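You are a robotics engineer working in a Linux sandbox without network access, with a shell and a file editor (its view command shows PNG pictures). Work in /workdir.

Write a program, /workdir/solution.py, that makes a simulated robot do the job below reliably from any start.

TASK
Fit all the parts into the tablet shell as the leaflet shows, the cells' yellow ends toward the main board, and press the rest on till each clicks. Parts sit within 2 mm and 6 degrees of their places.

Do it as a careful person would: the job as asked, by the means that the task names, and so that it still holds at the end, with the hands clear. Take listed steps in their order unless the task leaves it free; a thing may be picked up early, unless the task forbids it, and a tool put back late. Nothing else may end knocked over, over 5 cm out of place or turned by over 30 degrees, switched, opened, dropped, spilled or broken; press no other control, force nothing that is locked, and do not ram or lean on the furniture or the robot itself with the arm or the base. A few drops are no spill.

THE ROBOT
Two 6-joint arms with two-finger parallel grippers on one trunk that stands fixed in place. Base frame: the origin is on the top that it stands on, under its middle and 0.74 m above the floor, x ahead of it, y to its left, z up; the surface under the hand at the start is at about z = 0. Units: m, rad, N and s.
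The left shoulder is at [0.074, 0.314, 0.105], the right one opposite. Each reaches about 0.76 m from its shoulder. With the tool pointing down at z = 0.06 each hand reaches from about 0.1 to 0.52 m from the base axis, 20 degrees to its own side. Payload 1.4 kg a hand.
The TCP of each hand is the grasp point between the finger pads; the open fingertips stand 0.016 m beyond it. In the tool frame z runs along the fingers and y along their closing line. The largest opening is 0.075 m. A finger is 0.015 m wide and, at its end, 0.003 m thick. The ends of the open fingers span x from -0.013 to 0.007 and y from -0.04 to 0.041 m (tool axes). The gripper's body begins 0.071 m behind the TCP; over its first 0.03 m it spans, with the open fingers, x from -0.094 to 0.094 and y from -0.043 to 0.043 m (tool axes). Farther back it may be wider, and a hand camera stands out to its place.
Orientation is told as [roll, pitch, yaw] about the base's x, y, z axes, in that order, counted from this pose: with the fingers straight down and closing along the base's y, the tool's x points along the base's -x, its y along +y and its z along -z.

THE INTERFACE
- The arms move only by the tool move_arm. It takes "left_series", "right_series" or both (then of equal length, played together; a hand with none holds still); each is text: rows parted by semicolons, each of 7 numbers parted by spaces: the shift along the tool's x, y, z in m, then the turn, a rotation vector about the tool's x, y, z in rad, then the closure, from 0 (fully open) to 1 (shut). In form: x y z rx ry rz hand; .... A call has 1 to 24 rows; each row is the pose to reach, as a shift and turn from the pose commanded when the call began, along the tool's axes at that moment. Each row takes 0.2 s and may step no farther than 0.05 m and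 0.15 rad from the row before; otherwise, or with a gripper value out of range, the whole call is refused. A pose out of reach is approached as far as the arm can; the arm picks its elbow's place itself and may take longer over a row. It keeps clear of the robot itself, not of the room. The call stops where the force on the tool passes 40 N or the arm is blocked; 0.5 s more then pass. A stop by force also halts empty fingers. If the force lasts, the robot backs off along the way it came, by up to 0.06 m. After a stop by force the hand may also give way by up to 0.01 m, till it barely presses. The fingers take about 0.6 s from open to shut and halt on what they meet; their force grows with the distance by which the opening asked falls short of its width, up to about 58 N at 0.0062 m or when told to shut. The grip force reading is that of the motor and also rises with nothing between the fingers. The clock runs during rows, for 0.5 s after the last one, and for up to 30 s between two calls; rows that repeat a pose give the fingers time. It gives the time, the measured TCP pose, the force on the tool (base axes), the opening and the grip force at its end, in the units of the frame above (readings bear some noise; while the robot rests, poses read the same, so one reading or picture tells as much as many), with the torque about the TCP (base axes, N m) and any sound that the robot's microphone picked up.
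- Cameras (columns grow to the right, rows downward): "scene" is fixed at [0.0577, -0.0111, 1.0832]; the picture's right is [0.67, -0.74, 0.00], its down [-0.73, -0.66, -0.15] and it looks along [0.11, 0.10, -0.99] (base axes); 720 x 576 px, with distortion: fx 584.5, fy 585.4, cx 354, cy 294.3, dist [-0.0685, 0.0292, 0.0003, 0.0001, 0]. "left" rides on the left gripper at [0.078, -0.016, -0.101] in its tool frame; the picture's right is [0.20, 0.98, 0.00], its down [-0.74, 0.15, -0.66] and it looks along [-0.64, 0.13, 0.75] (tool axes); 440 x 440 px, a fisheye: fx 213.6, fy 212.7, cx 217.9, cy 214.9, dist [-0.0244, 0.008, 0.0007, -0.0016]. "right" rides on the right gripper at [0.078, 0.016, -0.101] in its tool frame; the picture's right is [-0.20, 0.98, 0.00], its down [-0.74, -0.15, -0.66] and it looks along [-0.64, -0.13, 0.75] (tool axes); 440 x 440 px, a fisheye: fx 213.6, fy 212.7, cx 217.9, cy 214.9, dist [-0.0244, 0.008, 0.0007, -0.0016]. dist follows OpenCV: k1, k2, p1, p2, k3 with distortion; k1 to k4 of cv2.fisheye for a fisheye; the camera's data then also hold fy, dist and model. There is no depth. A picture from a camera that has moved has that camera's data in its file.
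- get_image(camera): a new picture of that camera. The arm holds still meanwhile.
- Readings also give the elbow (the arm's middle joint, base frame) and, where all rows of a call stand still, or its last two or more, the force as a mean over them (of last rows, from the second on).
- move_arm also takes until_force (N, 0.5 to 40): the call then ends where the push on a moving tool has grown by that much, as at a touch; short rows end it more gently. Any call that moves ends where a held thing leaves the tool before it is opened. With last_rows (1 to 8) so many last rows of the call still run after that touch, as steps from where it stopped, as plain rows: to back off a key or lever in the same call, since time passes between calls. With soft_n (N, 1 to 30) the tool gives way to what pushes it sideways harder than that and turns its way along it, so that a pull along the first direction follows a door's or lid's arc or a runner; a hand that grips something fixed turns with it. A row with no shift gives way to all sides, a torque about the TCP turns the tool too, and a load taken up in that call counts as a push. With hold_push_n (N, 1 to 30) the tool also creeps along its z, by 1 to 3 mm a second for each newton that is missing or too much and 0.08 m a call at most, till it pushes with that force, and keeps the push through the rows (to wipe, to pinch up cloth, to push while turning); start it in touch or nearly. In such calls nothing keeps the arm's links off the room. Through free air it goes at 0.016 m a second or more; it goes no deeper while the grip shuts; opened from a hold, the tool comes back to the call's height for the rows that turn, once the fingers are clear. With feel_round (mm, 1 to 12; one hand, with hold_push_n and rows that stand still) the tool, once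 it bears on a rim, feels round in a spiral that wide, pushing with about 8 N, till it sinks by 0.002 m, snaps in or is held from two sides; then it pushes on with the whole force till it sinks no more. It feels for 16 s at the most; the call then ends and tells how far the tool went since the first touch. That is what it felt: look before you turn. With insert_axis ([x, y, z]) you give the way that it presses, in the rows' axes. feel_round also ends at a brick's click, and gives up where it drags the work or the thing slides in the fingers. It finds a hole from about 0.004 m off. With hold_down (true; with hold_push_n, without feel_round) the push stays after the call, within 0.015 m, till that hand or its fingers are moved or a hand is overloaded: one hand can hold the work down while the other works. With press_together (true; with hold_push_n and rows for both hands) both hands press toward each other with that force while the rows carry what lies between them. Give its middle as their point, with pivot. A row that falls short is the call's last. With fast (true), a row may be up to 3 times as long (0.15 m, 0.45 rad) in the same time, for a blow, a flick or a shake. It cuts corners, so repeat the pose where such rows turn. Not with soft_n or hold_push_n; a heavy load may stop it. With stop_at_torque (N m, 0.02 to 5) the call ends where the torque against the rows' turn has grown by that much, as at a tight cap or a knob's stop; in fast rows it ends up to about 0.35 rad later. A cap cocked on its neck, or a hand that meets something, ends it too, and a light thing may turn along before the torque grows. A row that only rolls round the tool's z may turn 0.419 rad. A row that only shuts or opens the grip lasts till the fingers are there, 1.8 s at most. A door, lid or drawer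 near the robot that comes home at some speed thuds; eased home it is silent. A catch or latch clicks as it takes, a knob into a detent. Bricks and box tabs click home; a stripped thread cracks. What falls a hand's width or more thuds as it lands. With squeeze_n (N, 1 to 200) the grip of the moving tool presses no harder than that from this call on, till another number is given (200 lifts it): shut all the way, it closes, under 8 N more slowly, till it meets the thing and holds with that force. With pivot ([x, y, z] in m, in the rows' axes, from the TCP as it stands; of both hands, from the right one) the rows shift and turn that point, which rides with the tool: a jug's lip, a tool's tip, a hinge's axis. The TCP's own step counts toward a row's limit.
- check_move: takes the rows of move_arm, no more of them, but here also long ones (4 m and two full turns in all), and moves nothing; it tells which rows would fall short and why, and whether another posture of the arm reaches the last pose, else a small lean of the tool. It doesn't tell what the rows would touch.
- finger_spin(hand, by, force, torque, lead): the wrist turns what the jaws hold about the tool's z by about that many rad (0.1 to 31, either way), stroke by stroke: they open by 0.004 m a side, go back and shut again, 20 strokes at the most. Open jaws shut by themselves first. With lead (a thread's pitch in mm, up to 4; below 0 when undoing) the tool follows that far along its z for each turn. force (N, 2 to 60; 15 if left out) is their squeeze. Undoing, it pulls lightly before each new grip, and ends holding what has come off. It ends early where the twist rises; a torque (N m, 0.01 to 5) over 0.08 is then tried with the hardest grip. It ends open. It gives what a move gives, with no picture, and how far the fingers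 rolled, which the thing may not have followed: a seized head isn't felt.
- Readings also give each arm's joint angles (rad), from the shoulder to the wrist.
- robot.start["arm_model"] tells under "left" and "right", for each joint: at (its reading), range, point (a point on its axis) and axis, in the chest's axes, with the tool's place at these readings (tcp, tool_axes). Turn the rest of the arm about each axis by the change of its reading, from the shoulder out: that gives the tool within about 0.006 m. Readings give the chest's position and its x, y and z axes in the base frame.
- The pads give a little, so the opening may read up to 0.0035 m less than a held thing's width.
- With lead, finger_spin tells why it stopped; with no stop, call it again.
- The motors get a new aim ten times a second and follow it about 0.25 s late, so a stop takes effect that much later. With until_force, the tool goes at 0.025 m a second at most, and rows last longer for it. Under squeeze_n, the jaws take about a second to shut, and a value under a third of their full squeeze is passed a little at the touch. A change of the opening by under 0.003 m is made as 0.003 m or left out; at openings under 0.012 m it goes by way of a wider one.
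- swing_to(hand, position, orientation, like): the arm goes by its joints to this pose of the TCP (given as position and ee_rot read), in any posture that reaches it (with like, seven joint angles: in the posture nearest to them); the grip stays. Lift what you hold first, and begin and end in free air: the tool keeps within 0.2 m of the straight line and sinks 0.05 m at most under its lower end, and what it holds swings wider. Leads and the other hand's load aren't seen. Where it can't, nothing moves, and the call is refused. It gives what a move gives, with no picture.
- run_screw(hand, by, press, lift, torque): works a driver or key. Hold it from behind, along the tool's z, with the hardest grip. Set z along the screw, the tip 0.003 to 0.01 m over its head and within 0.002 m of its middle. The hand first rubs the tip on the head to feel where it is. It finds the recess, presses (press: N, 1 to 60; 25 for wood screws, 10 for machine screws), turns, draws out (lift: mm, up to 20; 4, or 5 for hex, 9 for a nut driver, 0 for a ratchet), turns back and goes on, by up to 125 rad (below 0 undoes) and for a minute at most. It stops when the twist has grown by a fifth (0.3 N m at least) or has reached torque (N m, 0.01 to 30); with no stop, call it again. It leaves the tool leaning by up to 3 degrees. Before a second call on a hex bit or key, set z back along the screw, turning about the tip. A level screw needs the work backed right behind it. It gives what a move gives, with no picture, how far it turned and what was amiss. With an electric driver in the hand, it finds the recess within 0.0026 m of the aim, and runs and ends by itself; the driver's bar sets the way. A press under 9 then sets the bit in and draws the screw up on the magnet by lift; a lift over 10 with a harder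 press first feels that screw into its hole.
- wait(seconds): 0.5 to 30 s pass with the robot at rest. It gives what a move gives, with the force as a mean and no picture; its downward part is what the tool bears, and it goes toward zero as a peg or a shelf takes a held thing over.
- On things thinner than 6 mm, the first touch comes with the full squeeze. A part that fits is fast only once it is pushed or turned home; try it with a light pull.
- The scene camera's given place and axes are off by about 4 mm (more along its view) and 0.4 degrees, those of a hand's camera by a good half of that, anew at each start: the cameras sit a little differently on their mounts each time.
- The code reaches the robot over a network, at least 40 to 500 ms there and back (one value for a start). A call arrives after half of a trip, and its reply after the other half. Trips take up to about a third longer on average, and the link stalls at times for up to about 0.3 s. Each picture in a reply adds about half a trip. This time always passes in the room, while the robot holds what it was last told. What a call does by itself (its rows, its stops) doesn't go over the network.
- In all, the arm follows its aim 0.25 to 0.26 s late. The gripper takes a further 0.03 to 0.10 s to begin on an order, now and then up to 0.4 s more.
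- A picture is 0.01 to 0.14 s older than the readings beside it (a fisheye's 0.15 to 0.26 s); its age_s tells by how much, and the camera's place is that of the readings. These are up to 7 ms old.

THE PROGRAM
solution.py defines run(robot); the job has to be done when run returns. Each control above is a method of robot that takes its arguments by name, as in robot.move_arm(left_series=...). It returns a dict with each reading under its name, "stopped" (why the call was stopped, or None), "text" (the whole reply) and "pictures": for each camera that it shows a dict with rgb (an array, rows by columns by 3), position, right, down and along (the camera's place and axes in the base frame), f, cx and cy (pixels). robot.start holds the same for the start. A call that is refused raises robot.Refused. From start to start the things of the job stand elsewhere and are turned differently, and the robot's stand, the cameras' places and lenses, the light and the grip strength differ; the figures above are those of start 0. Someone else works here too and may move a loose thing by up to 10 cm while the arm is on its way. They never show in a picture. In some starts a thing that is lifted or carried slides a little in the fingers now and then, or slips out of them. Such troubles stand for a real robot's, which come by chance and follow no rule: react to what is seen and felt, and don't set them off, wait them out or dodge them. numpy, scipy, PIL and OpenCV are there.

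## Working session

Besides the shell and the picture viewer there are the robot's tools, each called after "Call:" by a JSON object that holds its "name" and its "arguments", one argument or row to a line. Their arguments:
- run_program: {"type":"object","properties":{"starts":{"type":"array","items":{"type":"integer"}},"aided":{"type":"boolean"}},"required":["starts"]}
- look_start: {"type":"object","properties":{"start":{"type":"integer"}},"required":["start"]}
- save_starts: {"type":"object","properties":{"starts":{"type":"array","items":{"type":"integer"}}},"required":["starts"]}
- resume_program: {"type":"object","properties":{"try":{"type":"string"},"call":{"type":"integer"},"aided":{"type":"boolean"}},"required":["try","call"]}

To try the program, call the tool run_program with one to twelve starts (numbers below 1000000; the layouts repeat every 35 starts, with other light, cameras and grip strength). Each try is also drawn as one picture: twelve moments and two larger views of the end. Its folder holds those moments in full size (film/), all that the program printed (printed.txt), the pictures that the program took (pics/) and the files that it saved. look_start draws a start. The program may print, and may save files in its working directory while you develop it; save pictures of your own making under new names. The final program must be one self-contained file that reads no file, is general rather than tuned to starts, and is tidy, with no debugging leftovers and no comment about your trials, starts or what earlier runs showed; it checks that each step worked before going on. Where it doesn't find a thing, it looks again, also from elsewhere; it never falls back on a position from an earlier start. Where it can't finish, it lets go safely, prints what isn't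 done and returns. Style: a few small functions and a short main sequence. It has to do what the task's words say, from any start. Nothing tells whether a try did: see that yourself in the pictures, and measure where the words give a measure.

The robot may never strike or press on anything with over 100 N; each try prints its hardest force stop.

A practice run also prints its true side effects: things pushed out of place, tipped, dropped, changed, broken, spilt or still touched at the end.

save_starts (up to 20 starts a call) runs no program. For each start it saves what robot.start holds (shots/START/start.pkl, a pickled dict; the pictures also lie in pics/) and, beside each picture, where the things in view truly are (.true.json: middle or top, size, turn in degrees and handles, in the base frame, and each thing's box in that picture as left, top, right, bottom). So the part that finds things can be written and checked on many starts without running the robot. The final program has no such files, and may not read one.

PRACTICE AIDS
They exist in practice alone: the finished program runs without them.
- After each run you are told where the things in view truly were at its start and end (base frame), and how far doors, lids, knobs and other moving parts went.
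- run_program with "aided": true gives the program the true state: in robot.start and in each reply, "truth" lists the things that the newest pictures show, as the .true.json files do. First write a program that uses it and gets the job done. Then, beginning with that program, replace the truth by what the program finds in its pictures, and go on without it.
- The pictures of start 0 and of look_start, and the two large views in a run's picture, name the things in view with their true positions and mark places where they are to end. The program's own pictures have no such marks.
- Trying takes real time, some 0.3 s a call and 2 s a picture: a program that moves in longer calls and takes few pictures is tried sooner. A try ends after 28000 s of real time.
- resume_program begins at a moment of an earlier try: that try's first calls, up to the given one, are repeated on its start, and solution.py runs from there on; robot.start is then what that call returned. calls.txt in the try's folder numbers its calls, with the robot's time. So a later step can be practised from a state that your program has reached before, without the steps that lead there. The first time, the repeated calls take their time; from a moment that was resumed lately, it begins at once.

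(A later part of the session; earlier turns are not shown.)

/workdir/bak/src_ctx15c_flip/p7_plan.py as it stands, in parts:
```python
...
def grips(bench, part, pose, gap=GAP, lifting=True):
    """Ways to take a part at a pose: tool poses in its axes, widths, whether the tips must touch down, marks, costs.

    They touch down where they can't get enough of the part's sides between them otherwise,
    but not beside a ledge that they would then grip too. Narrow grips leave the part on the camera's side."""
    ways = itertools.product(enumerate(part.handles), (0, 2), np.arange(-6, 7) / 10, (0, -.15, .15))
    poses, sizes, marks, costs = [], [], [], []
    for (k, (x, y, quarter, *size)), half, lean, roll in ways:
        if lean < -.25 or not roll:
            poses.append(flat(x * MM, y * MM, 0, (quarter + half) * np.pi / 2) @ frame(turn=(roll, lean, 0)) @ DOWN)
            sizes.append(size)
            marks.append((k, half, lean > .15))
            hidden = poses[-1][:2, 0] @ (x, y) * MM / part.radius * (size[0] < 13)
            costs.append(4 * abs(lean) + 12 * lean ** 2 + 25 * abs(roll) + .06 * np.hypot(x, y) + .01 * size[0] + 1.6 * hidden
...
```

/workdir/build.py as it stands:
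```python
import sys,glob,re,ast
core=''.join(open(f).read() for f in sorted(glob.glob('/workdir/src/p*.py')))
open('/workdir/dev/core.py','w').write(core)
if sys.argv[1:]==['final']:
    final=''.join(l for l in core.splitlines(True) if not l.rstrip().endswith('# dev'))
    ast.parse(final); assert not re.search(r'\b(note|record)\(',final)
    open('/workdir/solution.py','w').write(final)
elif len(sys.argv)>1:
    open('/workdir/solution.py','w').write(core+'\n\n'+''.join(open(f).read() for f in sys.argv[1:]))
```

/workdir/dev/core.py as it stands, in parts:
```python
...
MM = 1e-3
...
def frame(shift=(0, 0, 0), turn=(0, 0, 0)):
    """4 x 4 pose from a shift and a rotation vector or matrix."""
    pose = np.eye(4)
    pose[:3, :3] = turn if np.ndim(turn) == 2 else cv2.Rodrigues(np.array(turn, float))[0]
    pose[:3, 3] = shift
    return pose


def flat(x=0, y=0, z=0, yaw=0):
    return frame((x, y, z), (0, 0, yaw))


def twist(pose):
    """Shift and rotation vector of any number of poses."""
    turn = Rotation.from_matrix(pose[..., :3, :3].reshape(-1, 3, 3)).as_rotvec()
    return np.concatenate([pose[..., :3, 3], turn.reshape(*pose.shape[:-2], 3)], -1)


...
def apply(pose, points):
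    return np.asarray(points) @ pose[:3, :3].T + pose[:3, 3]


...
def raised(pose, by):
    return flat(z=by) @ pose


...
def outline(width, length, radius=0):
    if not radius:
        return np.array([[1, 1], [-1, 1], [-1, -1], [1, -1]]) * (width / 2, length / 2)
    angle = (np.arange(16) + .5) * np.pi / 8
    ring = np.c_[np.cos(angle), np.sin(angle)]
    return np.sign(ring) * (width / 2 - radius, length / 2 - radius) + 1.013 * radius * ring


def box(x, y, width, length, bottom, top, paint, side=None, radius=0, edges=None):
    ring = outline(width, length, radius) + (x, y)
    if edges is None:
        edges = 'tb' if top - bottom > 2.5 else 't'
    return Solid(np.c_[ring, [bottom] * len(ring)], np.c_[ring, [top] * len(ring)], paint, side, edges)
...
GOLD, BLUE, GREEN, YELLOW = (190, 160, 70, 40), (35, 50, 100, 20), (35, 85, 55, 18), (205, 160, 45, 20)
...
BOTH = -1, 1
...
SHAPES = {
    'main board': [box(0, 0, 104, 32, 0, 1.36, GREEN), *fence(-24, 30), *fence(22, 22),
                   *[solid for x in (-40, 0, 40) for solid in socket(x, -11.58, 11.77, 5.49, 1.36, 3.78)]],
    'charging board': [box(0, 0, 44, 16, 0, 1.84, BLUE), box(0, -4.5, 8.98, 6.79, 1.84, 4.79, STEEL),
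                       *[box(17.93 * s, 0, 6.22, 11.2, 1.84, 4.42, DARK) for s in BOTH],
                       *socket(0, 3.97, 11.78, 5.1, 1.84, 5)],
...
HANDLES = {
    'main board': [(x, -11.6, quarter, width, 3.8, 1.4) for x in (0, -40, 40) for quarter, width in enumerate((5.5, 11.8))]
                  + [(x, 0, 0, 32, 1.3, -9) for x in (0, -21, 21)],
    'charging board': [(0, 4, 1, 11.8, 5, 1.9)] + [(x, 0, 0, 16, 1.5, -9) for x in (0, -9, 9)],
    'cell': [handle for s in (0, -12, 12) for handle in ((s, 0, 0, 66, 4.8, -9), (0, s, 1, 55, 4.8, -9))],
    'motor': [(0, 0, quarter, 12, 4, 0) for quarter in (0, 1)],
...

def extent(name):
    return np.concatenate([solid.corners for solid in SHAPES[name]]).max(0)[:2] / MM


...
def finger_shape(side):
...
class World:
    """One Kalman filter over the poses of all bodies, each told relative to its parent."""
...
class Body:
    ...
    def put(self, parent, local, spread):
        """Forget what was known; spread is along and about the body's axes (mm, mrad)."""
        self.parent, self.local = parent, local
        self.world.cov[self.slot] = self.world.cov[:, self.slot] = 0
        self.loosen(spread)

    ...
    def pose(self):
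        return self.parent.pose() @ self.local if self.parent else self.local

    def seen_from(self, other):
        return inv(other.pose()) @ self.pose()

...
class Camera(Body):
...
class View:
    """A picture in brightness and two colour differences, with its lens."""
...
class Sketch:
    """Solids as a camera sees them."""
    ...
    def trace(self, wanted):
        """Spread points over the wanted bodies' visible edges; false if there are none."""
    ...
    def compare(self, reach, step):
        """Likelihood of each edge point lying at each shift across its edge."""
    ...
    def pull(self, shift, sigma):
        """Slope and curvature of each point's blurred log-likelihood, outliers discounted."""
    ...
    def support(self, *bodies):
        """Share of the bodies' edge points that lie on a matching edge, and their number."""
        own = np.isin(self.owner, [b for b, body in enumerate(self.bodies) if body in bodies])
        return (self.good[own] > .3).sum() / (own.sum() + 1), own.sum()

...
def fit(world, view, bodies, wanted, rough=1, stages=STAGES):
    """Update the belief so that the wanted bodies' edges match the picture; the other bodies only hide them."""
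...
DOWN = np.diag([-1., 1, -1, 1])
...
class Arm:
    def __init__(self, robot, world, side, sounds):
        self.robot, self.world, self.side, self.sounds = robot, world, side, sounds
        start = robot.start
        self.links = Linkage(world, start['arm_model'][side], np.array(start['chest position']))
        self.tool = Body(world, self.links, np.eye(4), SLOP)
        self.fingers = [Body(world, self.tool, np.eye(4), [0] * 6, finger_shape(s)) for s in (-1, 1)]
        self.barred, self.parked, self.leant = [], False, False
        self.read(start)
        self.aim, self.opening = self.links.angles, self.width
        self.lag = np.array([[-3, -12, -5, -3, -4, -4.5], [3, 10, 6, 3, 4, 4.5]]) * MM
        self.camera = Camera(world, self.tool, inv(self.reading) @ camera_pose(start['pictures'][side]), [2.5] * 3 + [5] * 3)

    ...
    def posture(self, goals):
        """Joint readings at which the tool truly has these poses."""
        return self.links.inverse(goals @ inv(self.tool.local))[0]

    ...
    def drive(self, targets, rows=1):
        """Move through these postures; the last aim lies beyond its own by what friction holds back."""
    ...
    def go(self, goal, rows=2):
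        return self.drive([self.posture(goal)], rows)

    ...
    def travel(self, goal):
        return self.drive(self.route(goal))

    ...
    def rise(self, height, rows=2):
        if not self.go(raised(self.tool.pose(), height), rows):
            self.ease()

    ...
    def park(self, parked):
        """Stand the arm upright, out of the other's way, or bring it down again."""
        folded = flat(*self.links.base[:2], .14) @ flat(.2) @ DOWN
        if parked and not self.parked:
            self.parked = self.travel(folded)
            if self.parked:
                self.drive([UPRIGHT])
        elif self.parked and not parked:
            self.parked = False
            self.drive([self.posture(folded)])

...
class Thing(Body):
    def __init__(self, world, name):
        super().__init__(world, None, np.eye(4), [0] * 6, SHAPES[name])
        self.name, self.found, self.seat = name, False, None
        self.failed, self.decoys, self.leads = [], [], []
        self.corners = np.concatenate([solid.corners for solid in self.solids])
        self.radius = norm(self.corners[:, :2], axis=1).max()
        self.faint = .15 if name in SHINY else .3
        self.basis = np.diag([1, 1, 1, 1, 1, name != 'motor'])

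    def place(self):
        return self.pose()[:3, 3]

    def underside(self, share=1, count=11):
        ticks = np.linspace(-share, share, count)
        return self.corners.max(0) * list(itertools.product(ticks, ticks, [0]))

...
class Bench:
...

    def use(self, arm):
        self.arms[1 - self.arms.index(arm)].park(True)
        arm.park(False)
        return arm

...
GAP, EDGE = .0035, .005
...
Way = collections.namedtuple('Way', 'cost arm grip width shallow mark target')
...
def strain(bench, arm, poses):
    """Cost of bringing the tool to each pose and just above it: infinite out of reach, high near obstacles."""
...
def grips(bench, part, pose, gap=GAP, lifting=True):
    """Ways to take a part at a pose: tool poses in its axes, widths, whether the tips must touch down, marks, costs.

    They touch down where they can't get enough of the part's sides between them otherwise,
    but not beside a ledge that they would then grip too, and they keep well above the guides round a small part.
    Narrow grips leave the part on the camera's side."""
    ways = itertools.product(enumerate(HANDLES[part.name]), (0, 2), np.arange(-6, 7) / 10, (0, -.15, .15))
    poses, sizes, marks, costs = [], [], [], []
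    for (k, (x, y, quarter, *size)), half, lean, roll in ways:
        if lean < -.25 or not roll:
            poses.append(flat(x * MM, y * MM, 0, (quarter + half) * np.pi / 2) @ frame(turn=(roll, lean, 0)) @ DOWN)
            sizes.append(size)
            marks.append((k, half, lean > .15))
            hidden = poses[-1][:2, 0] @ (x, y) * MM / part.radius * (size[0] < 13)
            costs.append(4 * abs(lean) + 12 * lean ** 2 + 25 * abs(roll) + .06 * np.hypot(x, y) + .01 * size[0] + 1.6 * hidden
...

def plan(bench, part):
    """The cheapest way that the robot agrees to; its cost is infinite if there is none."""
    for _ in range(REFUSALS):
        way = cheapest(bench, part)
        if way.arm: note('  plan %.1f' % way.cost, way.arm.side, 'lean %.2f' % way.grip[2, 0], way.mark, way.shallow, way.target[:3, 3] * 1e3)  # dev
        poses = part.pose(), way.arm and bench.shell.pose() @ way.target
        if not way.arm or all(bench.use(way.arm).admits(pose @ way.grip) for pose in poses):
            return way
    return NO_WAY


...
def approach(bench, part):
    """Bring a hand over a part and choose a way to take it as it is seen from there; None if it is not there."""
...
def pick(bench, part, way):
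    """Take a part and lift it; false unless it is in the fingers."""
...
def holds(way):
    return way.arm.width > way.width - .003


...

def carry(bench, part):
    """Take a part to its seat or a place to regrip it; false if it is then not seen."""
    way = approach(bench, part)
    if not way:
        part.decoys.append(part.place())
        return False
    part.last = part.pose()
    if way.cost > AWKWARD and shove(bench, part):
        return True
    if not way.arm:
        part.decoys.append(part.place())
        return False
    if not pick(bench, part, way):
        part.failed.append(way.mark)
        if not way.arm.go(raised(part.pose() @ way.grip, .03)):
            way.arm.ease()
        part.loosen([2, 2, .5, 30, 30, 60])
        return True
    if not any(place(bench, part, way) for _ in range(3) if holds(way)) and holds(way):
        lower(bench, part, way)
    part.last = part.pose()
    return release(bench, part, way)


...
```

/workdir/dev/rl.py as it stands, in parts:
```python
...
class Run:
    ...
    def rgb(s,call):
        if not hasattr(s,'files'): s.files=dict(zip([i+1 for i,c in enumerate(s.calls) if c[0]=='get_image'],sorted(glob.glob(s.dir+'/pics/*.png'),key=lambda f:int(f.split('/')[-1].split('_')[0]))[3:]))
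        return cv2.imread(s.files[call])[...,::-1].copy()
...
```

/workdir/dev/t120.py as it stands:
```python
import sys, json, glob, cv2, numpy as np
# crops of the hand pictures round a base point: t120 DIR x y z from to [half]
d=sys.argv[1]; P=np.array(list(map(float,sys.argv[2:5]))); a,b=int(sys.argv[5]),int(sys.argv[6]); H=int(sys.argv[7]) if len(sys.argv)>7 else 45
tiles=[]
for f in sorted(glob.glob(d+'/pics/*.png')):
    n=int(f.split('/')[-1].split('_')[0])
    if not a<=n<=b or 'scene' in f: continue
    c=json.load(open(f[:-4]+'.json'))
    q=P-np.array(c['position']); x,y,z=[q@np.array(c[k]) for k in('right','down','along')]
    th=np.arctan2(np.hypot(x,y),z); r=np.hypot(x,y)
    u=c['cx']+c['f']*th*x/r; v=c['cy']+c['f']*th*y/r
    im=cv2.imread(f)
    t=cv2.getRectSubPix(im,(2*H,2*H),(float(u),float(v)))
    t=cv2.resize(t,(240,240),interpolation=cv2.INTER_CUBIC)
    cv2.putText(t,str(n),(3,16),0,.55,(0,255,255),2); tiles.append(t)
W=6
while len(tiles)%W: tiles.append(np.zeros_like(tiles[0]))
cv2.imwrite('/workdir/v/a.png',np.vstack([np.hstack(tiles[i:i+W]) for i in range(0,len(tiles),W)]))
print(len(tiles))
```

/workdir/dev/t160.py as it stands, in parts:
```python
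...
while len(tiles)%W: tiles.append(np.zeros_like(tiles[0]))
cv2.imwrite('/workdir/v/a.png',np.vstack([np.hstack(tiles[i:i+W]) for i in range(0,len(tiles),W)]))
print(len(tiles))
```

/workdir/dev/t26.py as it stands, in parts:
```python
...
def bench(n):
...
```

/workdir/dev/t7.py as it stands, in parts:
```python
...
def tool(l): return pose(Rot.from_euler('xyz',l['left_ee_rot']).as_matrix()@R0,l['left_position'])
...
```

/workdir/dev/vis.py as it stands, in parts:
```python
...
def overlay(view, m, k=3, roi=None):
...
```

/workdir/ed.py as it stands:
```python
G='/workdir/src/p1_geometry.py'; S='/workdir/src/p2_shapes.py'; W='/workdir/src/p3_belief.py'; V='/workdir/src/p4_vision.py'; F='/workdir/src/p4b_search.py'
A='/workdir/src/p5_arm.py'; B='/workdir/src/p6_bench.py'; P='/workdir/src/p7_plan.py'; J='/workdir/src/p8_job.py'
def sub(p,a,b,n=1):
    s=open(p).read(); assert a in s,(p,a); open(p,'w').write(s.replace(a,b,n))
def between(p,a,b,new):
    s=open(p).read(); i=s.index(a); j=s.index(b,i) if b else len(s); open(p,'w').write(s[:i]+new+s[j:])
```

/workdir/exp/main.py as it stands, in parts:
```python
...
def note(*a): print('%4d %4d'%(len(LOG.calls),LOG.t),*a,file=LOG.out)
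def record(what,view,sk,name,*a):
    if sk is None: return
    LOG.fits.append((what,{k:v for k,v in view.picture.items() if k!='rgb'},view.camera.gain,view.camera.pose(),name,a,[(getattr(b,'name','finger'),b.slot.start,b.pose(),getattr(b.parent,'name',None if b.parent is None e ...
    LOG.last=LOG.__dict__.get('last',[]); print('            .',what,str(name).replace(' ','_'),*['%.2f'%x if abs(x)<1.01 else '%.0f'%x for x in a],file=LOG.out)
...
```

```bash
cd /workdir && cat > /tmp/e1.py <<'EOF'
from ed import *
sub(S,'''

def extent(name):''','''
# How the boards show and are gripped when they lie on their faces; the other parts then keep their outline.
BACKS = {
    'main board': ([box(0, 0, 104, 32, 2.2, 3.6, GREEN)], [(x, 0, 0, 32, 3.6, -9) for x in (0, -21, 21)]),
    'charging board': ([box(0, 0, 44, 16, 3.1, 4.9, BLUE)], [(0, 0, 0, 16, 4.9, -9), (0, 0, 1, 44, 4.9, -9)]),
}


def extent(name):''')
sub(B,'''        self.basis = np.diag([1, 1, 1, 1, 1, name != 'motor'])
''','''        self.basis = np.diag([1, 1, 1, 1, 1, name != 'motor'])
        self.turn(False)

    def turn(self, overturned):
        """Suppose that it lies on its face, or as it should."""
        front = SHAPES[self.name], HANDLES.get(self.name)
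        self.overturned, (self.solids, self.handles) = overturned, BACKS.get(self.name, front) if overturned else front
''')
sub(B,'''    def use(self, arm):
        self.arms[1 - self.arms.index(arm)].park(True)
''','''    def other(self, arm):
        return self.arms[1 - self.arms.index(arm)]

    def use(self, arm):
        self.other(arm).park(True)
''')
sub(P,'enumerate(HANDLES[part.name])','enumerate(part.handles)')
sub(A,'''        self.barred, self.parked, self.leant = [], False, False
''','''        self.barred, self.parked, self.leant = [], False, False
        self.folded = flat(*self.links.base[:2], .14) @ flat(.2) @ DOWN
''')
sub(A,'''        folded = flat(*self.links.base[:2], .14) @ flat(.2) @ DOWN
        if parked and not self.parked:
            self.parked = self.travel(folded)''','''        if parked and not self.parked:
            self.parked = self.travel(self.folded)''')
sub(A,'self.drive([self.posture(folded)])','self.drive([self.posture(self.folded)])')
sub(P,'''def plan(bench, part):''','''def meeting(bench, part, way):
    """The cheapest way for the other hand to take a held part from behind; its target is where the part is held out."""
    taker, held, ways = bench.other(way.arm), inv(part.local), []
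    upright = frame(turn=(np.sign(taker.links.base[1]) * np.pi / 2, 0, 0))
    places = np.array([flat(x, 0, .18, yaw) @ upright @ flat(yaw=roll)
                       for x in (.26, .32) for yaw in (0, -.3, .3) for roll in np.arange(12) * np.pi / 6])
    effort = lambda arm, grip: strain(bench, arm, places @ grip) - (places @ grip)[:, 2, 0] / 2
    tips = lambda grip, width: apply(grip, np.outer(BOTH, (0, width / 2, 0)))[:, :2]
    offered = effort(way.arm, held)
    for (x, y, quarter, width, *_), half in itertools.product(part.handles, (0, 2)):
        grip = flat(x * MM, y * MM, part.corners[:, 2].max() + .0025, (quarter + half) * np.pi / 2)
        room = norm(tips(grip, width * MM)[:, None] - tips(held, way.width), axis=-1).min()
        costs = offered + effort(taker, grip) + 1000 * max(0, .02 - room) + .05 * np.hypot(x, y)
        ways.append(Way(costs.min(), taker, grip, width * MM, False, None, places[costs.argmin()]))
    return min(ways, key=lambda way: way.cost)


def plan(bench, part):''')
sub(J,'''def carry(bench, part):''','''def reach_for(bench, part, way, short):
    """Bring open fingers so far short of a part in the other hand, each hand watching the other; false if they won't get there."""
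    bodies = [part] + [finger for arm in bench.arms for finger in arm.fingers]
    goal = lambda: part.pose() @ way.grip @ flat(z=-short)
    for attempt in range(7):
        if not way.arm.go(goal()):
            return False
        for arm in bench.arms:
            view = arm.view()  # dev
            sketch = fit(bench.world, view, bodies, bodies, 2)  # dev
            record('meet', view, sketch, part.name, *[sketch.support(body)[0] for body in bodies])  # dev
        miss = twist(inv(goal()) @ way.arm.tool.pose()) / MM
        note('   meet', short, miss)  # dev
        if (abs(miss) < np.array([1.3, 1, 1, 40, 40, 40]) * (1 + attempt / 8 + 30 * short)).all():
            return True
    return False


def hand_over(bench, part, way):
    """Pass a held part to the other hand, which so has it the other way up; gives the way of the hand that has it."""
    giver, taking = way.arm, meeting(bench, part, way)
    taker = taking.arm
    note('   meeting', taking.cost, twist(taking.target), twist(taking.grip))  # dev
    giver.travel(giver.folded)
    taker.park(False)
    taker.opening = taking.width + 2 * GAP + .002
    taker.travel(taking.target @ taking.grip @ flat(z=-.06))
    giver.travel(taking.target @ inv(part.local))
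    if holds(way) and all(reach_for(bench, part, taking, short) for short in (.03, .012, 0)):
        taker.grip(0)
        note('   took', taker.width, taking.width, taker.force)  # dev
        if abs(taker.width - taking.width) < .003:
            giver.grip(way.width + 2 * GAP)
            part.put(taker.tool, part.seen_from(taker.tool), [1, .5, 1, 40, 40, 30])
            way = taking
        else:
            taker.grip(taking.width + 2 * GAP)
    empty = bench.other(way.arm)
    empty.go(empty.tool.pose() @ flat(z=-.06))
    bench.use(way.arm).travel(way.arm.folded)
    return way


def carry(bench, part):''')
EOF
PYTHONPATH=. python3 /tmp/e1.py && cat > exp/hand.py <<'EOF'
def assemble(bench):
    part=[p for p in bench.parts if p.name=='speaker'][0]
    for k in range(3):
        way=approach(bench,part)
        if pick(bench,part,way): break
    way=hand_over(bench,part,way)
    way.arm.view()
    note('END',way.arm.side,way.arm.width)
    way.arm.go(raised(way.arm.tool.pose(),-.11)); way.arm.grip(.05); way.arm.rise(.05); way.arm.view()
    part.found=False
    part=[p for p in bench.parts if p.name=='long ribbon'][0]
    for k in range(3):
        way=approach(bench,part)
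        if pick(bench,part,way): break
    way=hand_over(bench,part,way)
    way.arm.view()
    note('END',way.arm.side,way.arm.width)
EOF
python3 build.py exp/main.py exp/hand.py
```

```text
(no output)
```

Call:
{"name": "run_program", "arguments": {
  "starts": [423,1],
  "aided": true
}}

```text
start 423: the program ran to its end; ended at 208 s after 163 calls; force stops 0; side effects: tb flex is still touched; picture: runs/062_start423/film.png
truly, at the start (base frame, m): battery cell middle [0.507, 0.432, 0.002], turned 119.0 degrees; battery cell middle [0.098, 0.112, 0.002], turned 153.0 degrees; main board middle [0.431, 0.08, 0.005], turned -51.0 degrees; short ribbon middle [0.212, -0.185, 0.013], turned -94.0 degrees; short ribbon middle [0.209, -0.229, 0.013], turned -94.0 degrees; speaker box middle [0.282, 0.421, 0.015], turned -95.0 degrees; speaker box middle [0.278, 0.377, 0.015], turned -95.0 degrees; speaker box middle [0.275, 0.333, 0.015], turned -95.0 degrees; speaker box middle [0.271, 0.289, 0.015], turned -95.0 degrees; large camera middle [0.207, 0.361, 0.015], turned -95.0 degrees; small camera middle [0.203, 0.311, 0.015], turned -95.0 degrees; vibration motor middle [0.211, 0.411, 0.014], turned -95.0 degrees; charging board middle [0.216, -0.12, 0.014], turned 86.0 degrees; long ribbon middle [0.343, -0.242, 0.013], turned -94.0 degrees; long shield can middle [0.28, -0.177, 0.013], turned -94.0 degrees; short shield can middle [0.284, -0.117, 0.013], turned -94.0 degrees
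truly, at the end (base frame, m): battery cell middle [0.507, 0.432, 0.002], turned 119.0 degrees; battery cell middle [0.098, 0.112, 0.002], turned 153.0 degrees; main board middle [0.431, 0.08, 0.005], turned -51.0 degrees; short ribbon middle [0.212, -0.185, 0.013], turned -94.0 degrees; short ribbon middle [0.209, -0.229, 0.013], turned -94.0 degrees; speaker box middle [0.255, 0.315, 0.008], turned 58.0 degrees; speaker box middle [0.278, 0.377, 0.015], turned -95.0 degrees; speaker box middle [0.276, 0.336, 0.015], turned -98.0 degrees; speaker box middle [0.272, 0.287, 0.015], turned -92.0 degrees; large camera middle [0.207, 0.361, 0.015], turned -95.0 degrees; small camera middle [0.203, 0.311, 0.015], turned -95.0 degrees; vibration motor middle [0.211, 0.411, 0.014], turned -95.0 degrees; charging board middle [0.216, -0.12, 0.014], turned 86.0 degrees; long ribbon middle [0.444, 0.299, 0.524], turned 91.0 degrees; long shield can middle [0.28, -0.177, 0.013], turned -94.0 degrees; short shield can middle [0.284, -0.117, 0.013], turned -94.0 degrees

start 1: the program ran to its end; ended at 247 s after 145 calls; force stops 0; side effects: tb flex is still touched; picture: runs/062_start1/film.png
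truly, at the start (base frame, m): battery cell middle [0.285, 0.42, 0.006], turned -137.0 degrees; battery cell middle [0.139, -0.042, 0.002], turned 135.0 degrees; main board middle [0.17, -0.222, 0.002], turned -104.0 degrees; short ribbon middle [0.262, -0.29, 0.013], turned -88.0 degrees; short ribbon middle [0.264, -0.334, 0.013], turned -88.0 degrees; speaker box middle [0.32, 0.311, 0.015], turned -90.0 degrees; speaker box middle [0.32, 0.267, 0.015], turned -90.0 degrees; speaker box middle [0.32, 0.223, 0.015], turned -90.0 degrees; speaker box middle [0.32, 0.179, 0.015], turned -90.0 degrees; large camera middle [0.25, 0.245, 0.015], turned -90.0 degrees; small camera middle [0.25, 0.195, 0.015], turned -90.0 degrees; vibration motor middle [0.25, 0.295, 0.014], turned -90.0 degrees; charging board middle [0.259, -0.224, 0.014], turned 92.0 degrees; long ribbon middle [0.399, -0.332, 0.013], turned -88.0 degrees; long shield can middle [0.329, -0.274, 0.013], turned -88.0 degrees; short shield can middle [0.327, -0.214, 0.013], turned -88.0 degrees
truly, at the end (base frame, m): battery cell middle [0.285, 0.42, 0.006], turned -137.0 degrees; battery cell middle [0.139, -0.042, 0.002], turned 135.0 degrees; main board middle [0.17, -0.222, 0.002], turned -104.0 degrees; short ribbon middle [0.262, -0.29, 0.013], turned -88.0 degrees; short ribbon middle [0.264, -0.334, 0.013], turned -88.0 degrees; speaker box middle [0.26, 0.354, 0.003], turned -90.0 degrees; speaker box middle [0.32, 0.267, 0.015], turned -90.0 degrees; speaker box middle [0.32, 0.223, 0.015], turned -90.0 degrees; speaker box middle [0.32, 0.179, 0.015], turned -90.0 degrees; large camera middle [0.25, 0.245, 0.015], turned -90.0 degrees; small camera middle [0.25, 0.195, 0.015], turned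 -90.0 degrees; vibration motor middle [0.249, 0.295, 0.014], turned -89.0 degrees; charging board middle [0.259, -0.224, 0.014], turned 92.0 degrees; long ribbon middle [0.434, -0.296, 0.512], turned -89.0 degrees; long shield can middle [0.329, -0.274, 0.013], turned -88.0 degrees; short shield can middle [0.327, -0.214, 0.013], turned -88.0 degrees
```

```bash
cd /workdir && for s in 423 1; do grep -v ' \. \(track\|match\)' runs/062_start$s/log.txt | sed -n '/meeting/,$p' | cut -c1-330; echo; done
```

```text
  35   54    meeting 1.1688479568045835 [ 0.26  0.    0.18 -0.    2.22  2.22] [0.   0.   0.01 0.   0.   0.  ]
            . meet speaker 0.60 0.64 0.76 0.32 0.33
            . meet speaker 0.18 0.50 0.36 0.82 0.85
  44   73    meet 0.03 [-13.83 -23.99   5.29   9.22  77.5   50.44]
            . meet speaker 0.63 0.48 0.76 0.34 0.00
            . meet speaker 0.16 0.44 0.60 0.78 0.96
  47   75    meet 0.03 [  1.86  -2.9    1.17  12.53  -7.02 -10.32]
            . meet speaker 0.61 0.48 0.78 0.32 0.00
            . meet speaker 0.22 0.44 0.47 0.76 0.96
  50   77    meet 0.03 [ 2.37 -2.38  1.41  4.4   0.85  4.83]
            . meet speaker 0.64 0.44 0.73 0.24 0.00
            . meet speaker 0.19 0.39 0.31 0.78 0.96
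  53   79    meet 0.03 [ 0.97 -1.54  1.27  0.15  3.95  4.13]
            . meet speaker 0.66 0.56 0.71 0.26 0.00
            . meet speaker 0.24 0.17 0.62 0.80 0.89
  56   80    meet 0.012 [ 0.27 -2.75  1.33 -2.24 -0.82 15.76]
            . meet speaker 0.60 0.44 0.66 0.29 0.00
            . meet speaker 0.49 0.12 0.14 0.80 0.96
  59   82    meet 0.012 [ -0.8   -1.55   0.76 -10.92   8.94  11.8 ]
            . meet speaker 0.61 0.32 0.63 0.32 0.00
            . meet speaker 0.35 0.22 0.33 0.80 0.96
  62   84    meet 0.012 [ 0.77 -0.65  0.17 -8.72  4.92  4.06]
            . meet speaker 0.61 0.36 0.59 0.37 0.35
            . meet speaker 0.43 0.42 0.07 0.82 0.91
  65   86    meet 0 [ 0.53  0.66 -3.72 15.53  1.51 -0.94]
            . meet speaker 0.60 0.40 0.54 0.37 0.11
            . meet speaker 0.32 0.54 0.14 0.63 0.91
  68   88    meet 0 [ 0.7   2.77 -3.1   0.16 -5.55 -4.23]
            . meet speaker 0.63 0.44 0.54 0.39 0.47
            . meet speaker 0.30 0.29 0.07 0.73 0.93
  71   90    meet 0 [ 0.71  0.76 -1.38 -3.07 -4.8  -8.34]
            . meet speaker 0.57 0.40 0.56 0.24 0.39
            . meet speaker 0.24 0.22 0.00 0.78 0.96
  74   91    meet 0 [ 0.46  0.47 -1.59  3.36  1.52 -2.1 ]
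            . meet speaker 0.57 0.40 0.56 0.27 0.22
            . meet speaker 0.35 0.29 0.21 0.78 0.93
  77   93    meet 0 [-0.33  0.63 -2.02  7.15 -0.99 -4.32]
            . meet speaker 0.61 0.40 0.54 0.21 0.28
            . meet speaker 0.27 0.24 0.38 0.71 0.96
  80   95    meet 0 [ -0.13   0.75  -2.65  -3.36  -1.36 -10.65]
            . meet speaker 0.60 0.40 0.54 0.31 0.33
            . meet speaker 0.30 0.26 0.50 0.80 0.96
  83   97    meet 0 [-0.15  0.8  -2.75  0.91 -5.14 -7.69]
  90  115 END left 0.0195
  94  119   plan 3.5 right lean -0.10 (0, 0, np.False_) False [  0.  -13.3  22.9]
 104  134    miss [ -5.64   1.7   -4.34  -2.11 -26.46 -12.68] 0.85
 106  135    miss [ 2.31  1.59  0.37  0.29  9.1  -5.31] 0.81
 108  136    miss [0.43 0.03 0.69 2.47 2.54 0.02] 0.89
 110  138    miss [-0.85  0.51  0.82 -1.29 -1.27  0.33] 0.72
 111  140    closed 0.009 [-0.55  1.5  -0.97 -0.72  2.84 -2.24] plan z -3.5 35.5
 112  140    clasp [ 0.03 -1.11  0.81 -4.68 -0.27  4.43]
 113  142    meeting 1.0977842558558768 [ 0.26  0.    0.18  1.21  1.21 -1.21] [ 0.   -0.02  0.   -0.   -0.   -1.57]
            . meet long_ribbon 0.54 0.64 0.84 0.29 0.06
            . meet long_ribbon 0.71 0.23 0.75 0.73 0.71
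 122  162    meet 0.03 [ -5.05  -4.95  -3.49  17.07 -13.18 -26.19]
            . meet long_ribbon 0.35 0.60 0.88 0.67 0.00
            . meet long_ribbon 0.68 0.29 0.11 0.68 0.63
 125  164    meet 0.03 [-0.98  3.08 -1.37 -7.19 -4.52  0.7 ]
            . meet long_ribbon 0.46 0.68 0.84 0.70 0.06
            . meet long_ribbon 0.74 0.46 0.47 0.68 0.65
 128  166    meet 0.03 [-0.85 -0.33 -1.06 -0.33 -1.7   2.63]
            . meet long_ribbon 0.32 0.44 0.84 0.75 0.26
            . meet long_ribbon 0.80 0.30 0.00 0.59 0.53
 131  168    meet 0.012 [ -2.19   1.73  -2.48   3.6    5.67 -17.18]
            . meet long_ribbon 0.32 0.64 0.84 0.67 0.39
            . meet long_ribbon 0.78 0.26 0.11 0.59 0.53
 134  169    meet 0.012 [-2.25  4.54 -0.8  -7.32  1.14 -7.15]
            . meet long_ribbon 0.61 0.40 0.82 0.17 0.17
            . meet long_ribbon 0.87 0.43 0.21 0.68 0.71
 137  171    meet 0.012 [ 0.34  1.01  1.17 10.21  0.71  0.56]
            . meet long_ribbon 0.73 0.28 0.80 0.42 0.43
            . meet long_ribbon 0.80 0.48 0.32 0.66 0.51
 140  173    meet 0 [ -0.98   2.69  -2.8  -15.47   6.99  -9.67]
            . meet long_ribbon 0.76 0.32 0.78 0.26 0.33
            . meet long_ribbon 0.70 0.58 0.47 0.60 0.46
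 143  175    meet 0 [ -1.27   2.63  -2.09 -17.48   3.12 -10.56]
            . meet long_ribbon 0.87 0.48 0.74 0.24 0.61
            . meet long_ribbon 0.83 0.78 0.25 0.64 0.60
 146  177    meet 0 [ -0.15  -0.69   1.73   0.11 -10.22   0.38]
            . meet long_ribbon 0.78 0.48 0.68 0.10 0.45
            . meet long_ribbon 0.74 0.76 0.32 0.64 0.54
 149  179    meet 0 [ 1.85  0.39  1.29 -3.89  1.04 -1.31]
            . meet long_ribbon 0.83 0.44 0.64 0.32 0.67
            . meet long_ribbon 0.79 0.77 0.35 0.64 0.49
 152  180    meet 0 [ 0.36 -0.68  0.93 -7.41 -5.21  2.15]
 153  183    took 0.0095 0.01 14.3
 161  203 END left 0.0095
 163  208 END cpu 24.216534199

  41   80    meeting 1.6108166252243175 [ 0.26  0.    0.18 -1.21 -1.21 -1.21] [0.   0.   0.01 0.   0.   3.14]
            . meet speaker 0.76 0.81 0.82 0.00 0.72
            . meet speaker 0.08 0.23 0.17 0.83 0.61
  49  101    meet 0.03 [-11.45 -13.6    2.76 -30.36  16.46  20.  ]
            . meet speaker 0.81 0.81 0.83 0.00 0.63
            . meet speaker 0.08 0.08 0.12 0.75 0.56
  52  103    meet 0.03 [-5.2  -0.25 -1.26  2.43 -0.59 -7.78]
            . meet speaker 0.81 0.80 0.80 0.00 0.57
            . meet speaker 0.05 0.08 0.17 0.81 0.58
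  55  106    meet 0.03 [ 0.89  0.01 -0.64  2.25 -0.76 -1.65]
            . meet speaker 0.85 0.83 0.85 0.00 0.56
            . meet speaker 0.03 0.14 0.15 0.75 0.56
  58  108    meet 0.012 [-0.01  1.51 -0.6  -2.08  1.5   5.29]
            . meet speaker 0.75 0.81 0.82 0.00 0.56
            . meet speaker 0.27 0.00 0.15 0.77 0.53
  61  111    meet 0.012 [-0.61 -2.02 -1.28 -0.39 -0.11 -5.64]
            . meet speaker 0.82 0.83 0.82 0.00 0.56
            . meet speaker 0.08 0.00 0.12 0.75 0.53
  64  113    meet 0.012 [ -2.45  -0.61  -0.99  -7.05  -0.65 -15.17]
            . meet speaker 0.86 0.83 0.85 0.00 0.59
            . meet speaker 0.05 0.07 0.11 0.79 0.53
  67  116    meet 0.012 [ 1.02  0.98  1.45 -1.82 -0.41  3.7 ]
            . meet speaker 0.65 0.86 0.88 0.05 0.51
            . meet speaker 0.05 0.00 0.03 0.67 0.56
  70  118    meet 0 [ 0.37  0.64  0.26 -3.65  3.79 -0.87]
  71  123    took 0.0 0.034 28.5
  78  143 END left 0.0192
  82  148   plan 2.2 right lean 0.00 (0, 0, np.False_) False [  0.  -13.3  22.9]
  92  164    miss [ 2.09 -3.43 -0.98  0.52  1.93  5.55] 0.84
  94  166    miss [ 0.75 -1.09  0.41  1.5   4.01  3.  ] 0.81
  96  168    miss [-0.87 -0.02 -0.85  0.72 -3.62 -1.63] 0.81
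  97  171    closed 0.0091 [-0.64  1.26  0.7   4.05 -0.99  1.9 ] plan z -3.8 33.6
  98  171    clasp [-0.   -1.19 -0.5  -3.51  1.15  0.37]
  99  173    meeting 1.0998162987565754 [ 0.26  0.    0.18  1.21  1.21 -1.21] [ 0.   -0.02  0.   -0.   -0.   -1.57]
 103  185    late [-0.   -0.01 -0.    0.04  0.01 -0.02]
            . meet long_ribbon 0.30 0.56 0.90 0.59 0.19
            . meet long_ribbon 0.73 0.20 0.33 0.52 0.71
 110  196    meet 0.03 [-10.62  -0.64  -1.5   -7.77  -1.01   7.28]
            . meet long_ribbon 0.20 0.58 0.83 0.55 0.21
            . meet long_ribbon 0.80 0.19 0.47 0.50 0.83
 113  199    meet 0.03 [-0.9   2.21  0.54 -6.84 -6.16 -4.56]
            . meet long_ribbon 0.10 0.78 0.85 0.29 0.08
            . meet long_ribbon 0.82 0.71 0.56 0.55 0.74
 116  201    meet 0.03 [-0.3   3.36 -1.05 -7.66  2.19 -5.69]
            . meet long_ribbon 0.10 0.75 0.90 0.38 0.13
            . meet long_ribbon 0.71 0.52 0.73 0.57 0.80
 119  204    meet 0.03 [ 0.04  1.08 -0.67 -9.68  3.46 -2.78]
            . meet long_ribbon 0.36 0.44 0.75 0.27 0.42
            . meet long_ribbon 0.63 0.09 0.71 0.55 0.60
 122  207    meet 0.012 [  0.91   0.74   0.37   9.61   5.19 -10.48]
            . meet long_ribbon 0.33 0.56 0.75 0.47 0.48
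            . meet long_ribbon 0.69 0.35 0.30 0.57 0.66
 125  209    meet 0 [0.16 1.76 0.36 1.58 4.01 7.84]
            . meet long_ribbon 0.10 0.50 0.73 0.29 0.30
            . meet long_ribbon 0.67 0.04 0.45 0.55 0.54
 128  212    meet 0 [  0.77  -0.33  -1.59 -10.28  -0.21 -12.94]
            . meet long_ribbon 0.24 0.53 0.69 0.37 0.35
            . meet long_ribbon 0.69 0.00 0.70 0.57 0.60
 131  214    meet 0 [  2.13  -0.46  -3.01  -8.25  10.18 -12.66]
            . meet long_ribbon 0.29 0.53 0.67 0.35 0.30
            . meet long_ribbon 0.69 0.08 0.62 0.57 0.60
 134  217    meet 0 [ 0.41 -0.57 -1.   -4.09 -1.05  2.81]
 135  220    took 0.0 0.01 0.1
 143  241 END right 0.0091
 145  246 END cpu 28.008988365
```

```bash
cd /workdir && cat > dev/t162.py <<'EOF'
import sys
from rl import *
r=Run(int(sys.argv[1]),sys.argv[2]); calls=list(map(int,sys.argv[3].split(',')))
tiles=[]
for c in calls:
  for call in (c-1,c):
    what,pic,gain,cam,name,a,bodies=r.by[call]; w=World(); C=Camera(w,None,cam,[0]*6); C.gain=gain; B=[]; k=-1
    for n,slot,pose,parent,local in bodies:
        b=Body(w,None,pose,[0]*6,finger_shape(k) if n=='finger' else SHAPES[n]); B.append(b)
        if n=='finger': k=-k
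    v=View({**pic,'rgb':r.rgb(call)},C); sk=Sketch(v,B); sk.trace(B); sk.compare(2,.25); sk.pull(np.zeros(len(sk.points)),.5)
    im=overlay(sk,3,(130,60,310,260),v,1.5).copy(); cv2.putText(im,str(call),(5,20),0,.7,(255,255,0),2); tiles.append(im)
W=int(sys.argv[4]) if len(sys.argv)>4 else 2
while len(tiles)%W: tiles.append(tiles[0]*0)
cv2.imwrite('/workdir/v/a.png',np.vstack([np.hstack(tiles[i:i+W]) for i in range(0,len(tiles),W)])[...,::-1])
EOF
python3 dev/t162.py 62 423 53,83,152 3 && cp v/a.png v/b.png && python3 dev/t162.py 62 1 55,70,134 3
```

```text
(no output)
```

View /workdir/v/b.png

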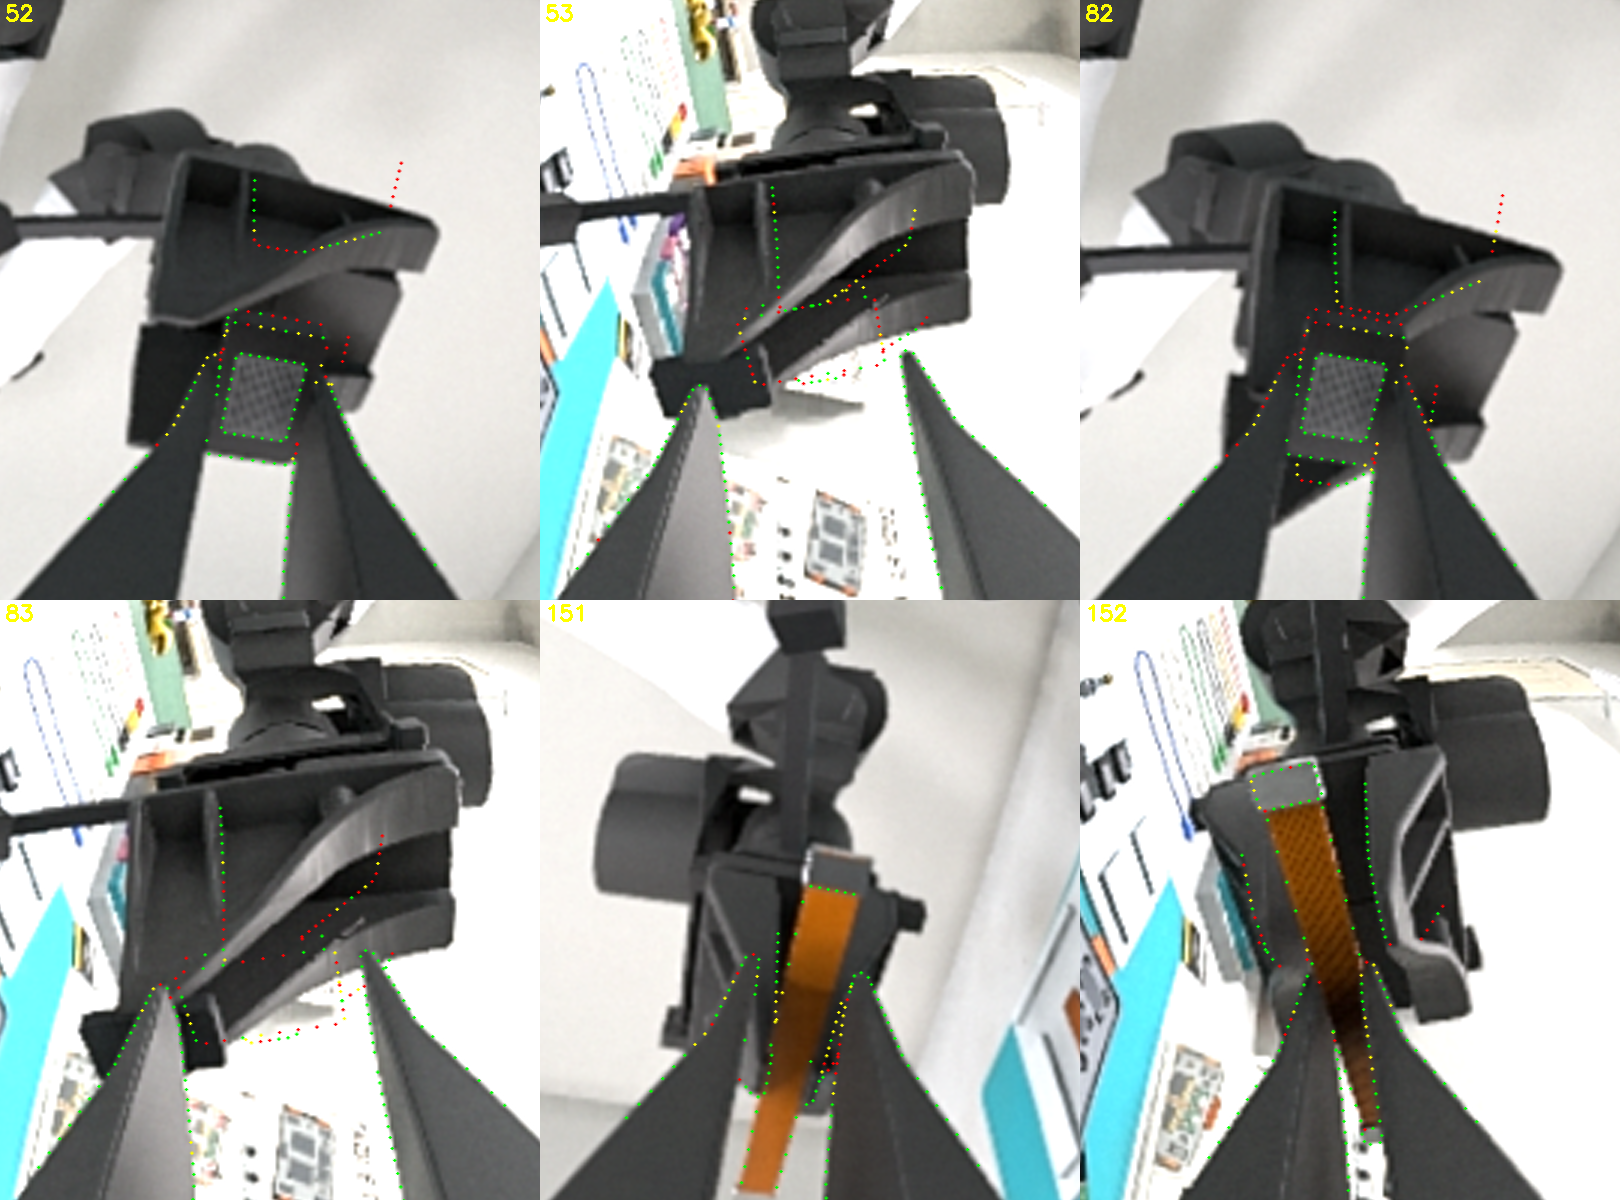

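View /workdir/v/a.png

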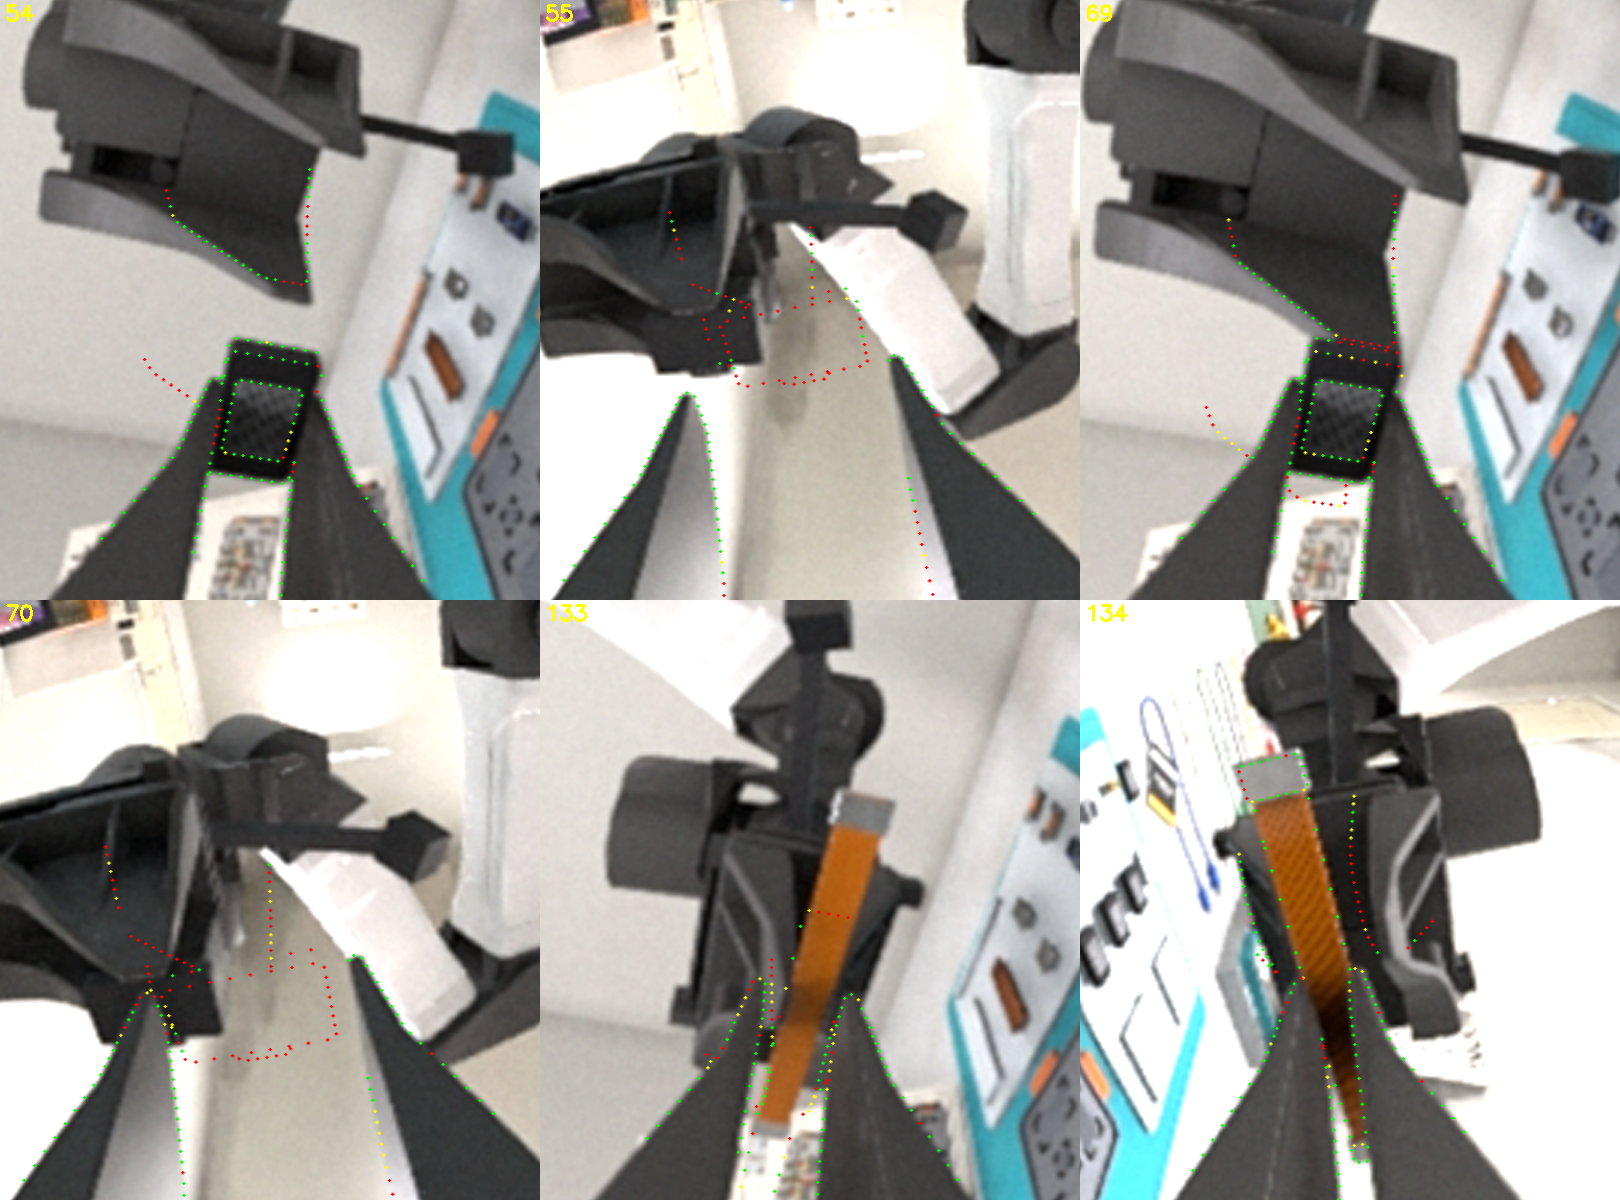

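```bash
cd /workdir && python3 - <<'EOF'
import glob,collections,re
H=collections.defaultdict(collections.Counter); odd=[]
for f in sorted(glob.glob('runs/04[0-9]_*/log.txt')+glob.glob('runs/05[0-3]_*/log.txt')):
    cur=None; n=0; rounds=0; had=False
    for l in open(f):
        w=l.split()
        if len(w)<3 or not w[0].isdigit(): continue
        if w[2]=='PART':
            name=' '.join(w[3:-1])
            if w[-1]=='0':
                if cur and n: odd.append((f[5:17],cur,n,rounds,'NOT DONE'))
                cur=name;n=0;rounds=0
            rounds+=had; had=False
        elif w[2]=='press' and cur:
            if ' 13 ' in l: n+=1; had=True
        elif w[2]=='DONE' and cur:
            H[cur][n]+=1
            if n>3: odd.append((f[5:17],cur,n,rounds))
            cur=None; had=False
for k,v in H.items(): print(k,sorted(v.items()))
print(odd)
EOF
python3 dev/t120.py runs/061_start425 0.25 -0.41 0.024 629 647 40; cp v/a.png v/b.png; python3 - <<'EOF'
import cv2,glob,numpy as np
a=cv2.imread('/workdir/runs/061_start425/pics/631_right.png')[60:220,140:260]
b=cv2.imread('/workdir/runs/061_start425/pics/564_right.png')[110:270,150:270]
c=cv2.imread('/workdir/runs/061_start425/pics/590_right.png')[110:270,150:270]
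cv2.imwrite('/workdir/v/a.png',cv2.convertScaleAbs(cv2.resize(np.hstack([b,c,a]),None,fx=4,fy=4,interpolation=cv2.INTER_CUBIC),alpha=1.6))
EOF
```

```text
main board [(0, 24), (1, 50), (3, 2)]
charging board [(1, 48), (2, 1), (3, 1), (4, 1)]
cell [(0, 150)]
motor [(1, 51)]
large camera [(1, 51)]
small camera [(1, 48), (2, 1), (3, 1)]
speaker [(1, 189), (2, 10), (4, 1)]
long can [(1, 50)]
short can [(1, 47)]
long ribbon [(1, 47)]
short ribbon [(1, 92), (2, 1)]
spreader [(1, 45)]
[('045_start325', 'speaker', 4, 0), ('046_start334', 'charging board', 4, 0)]
6
```

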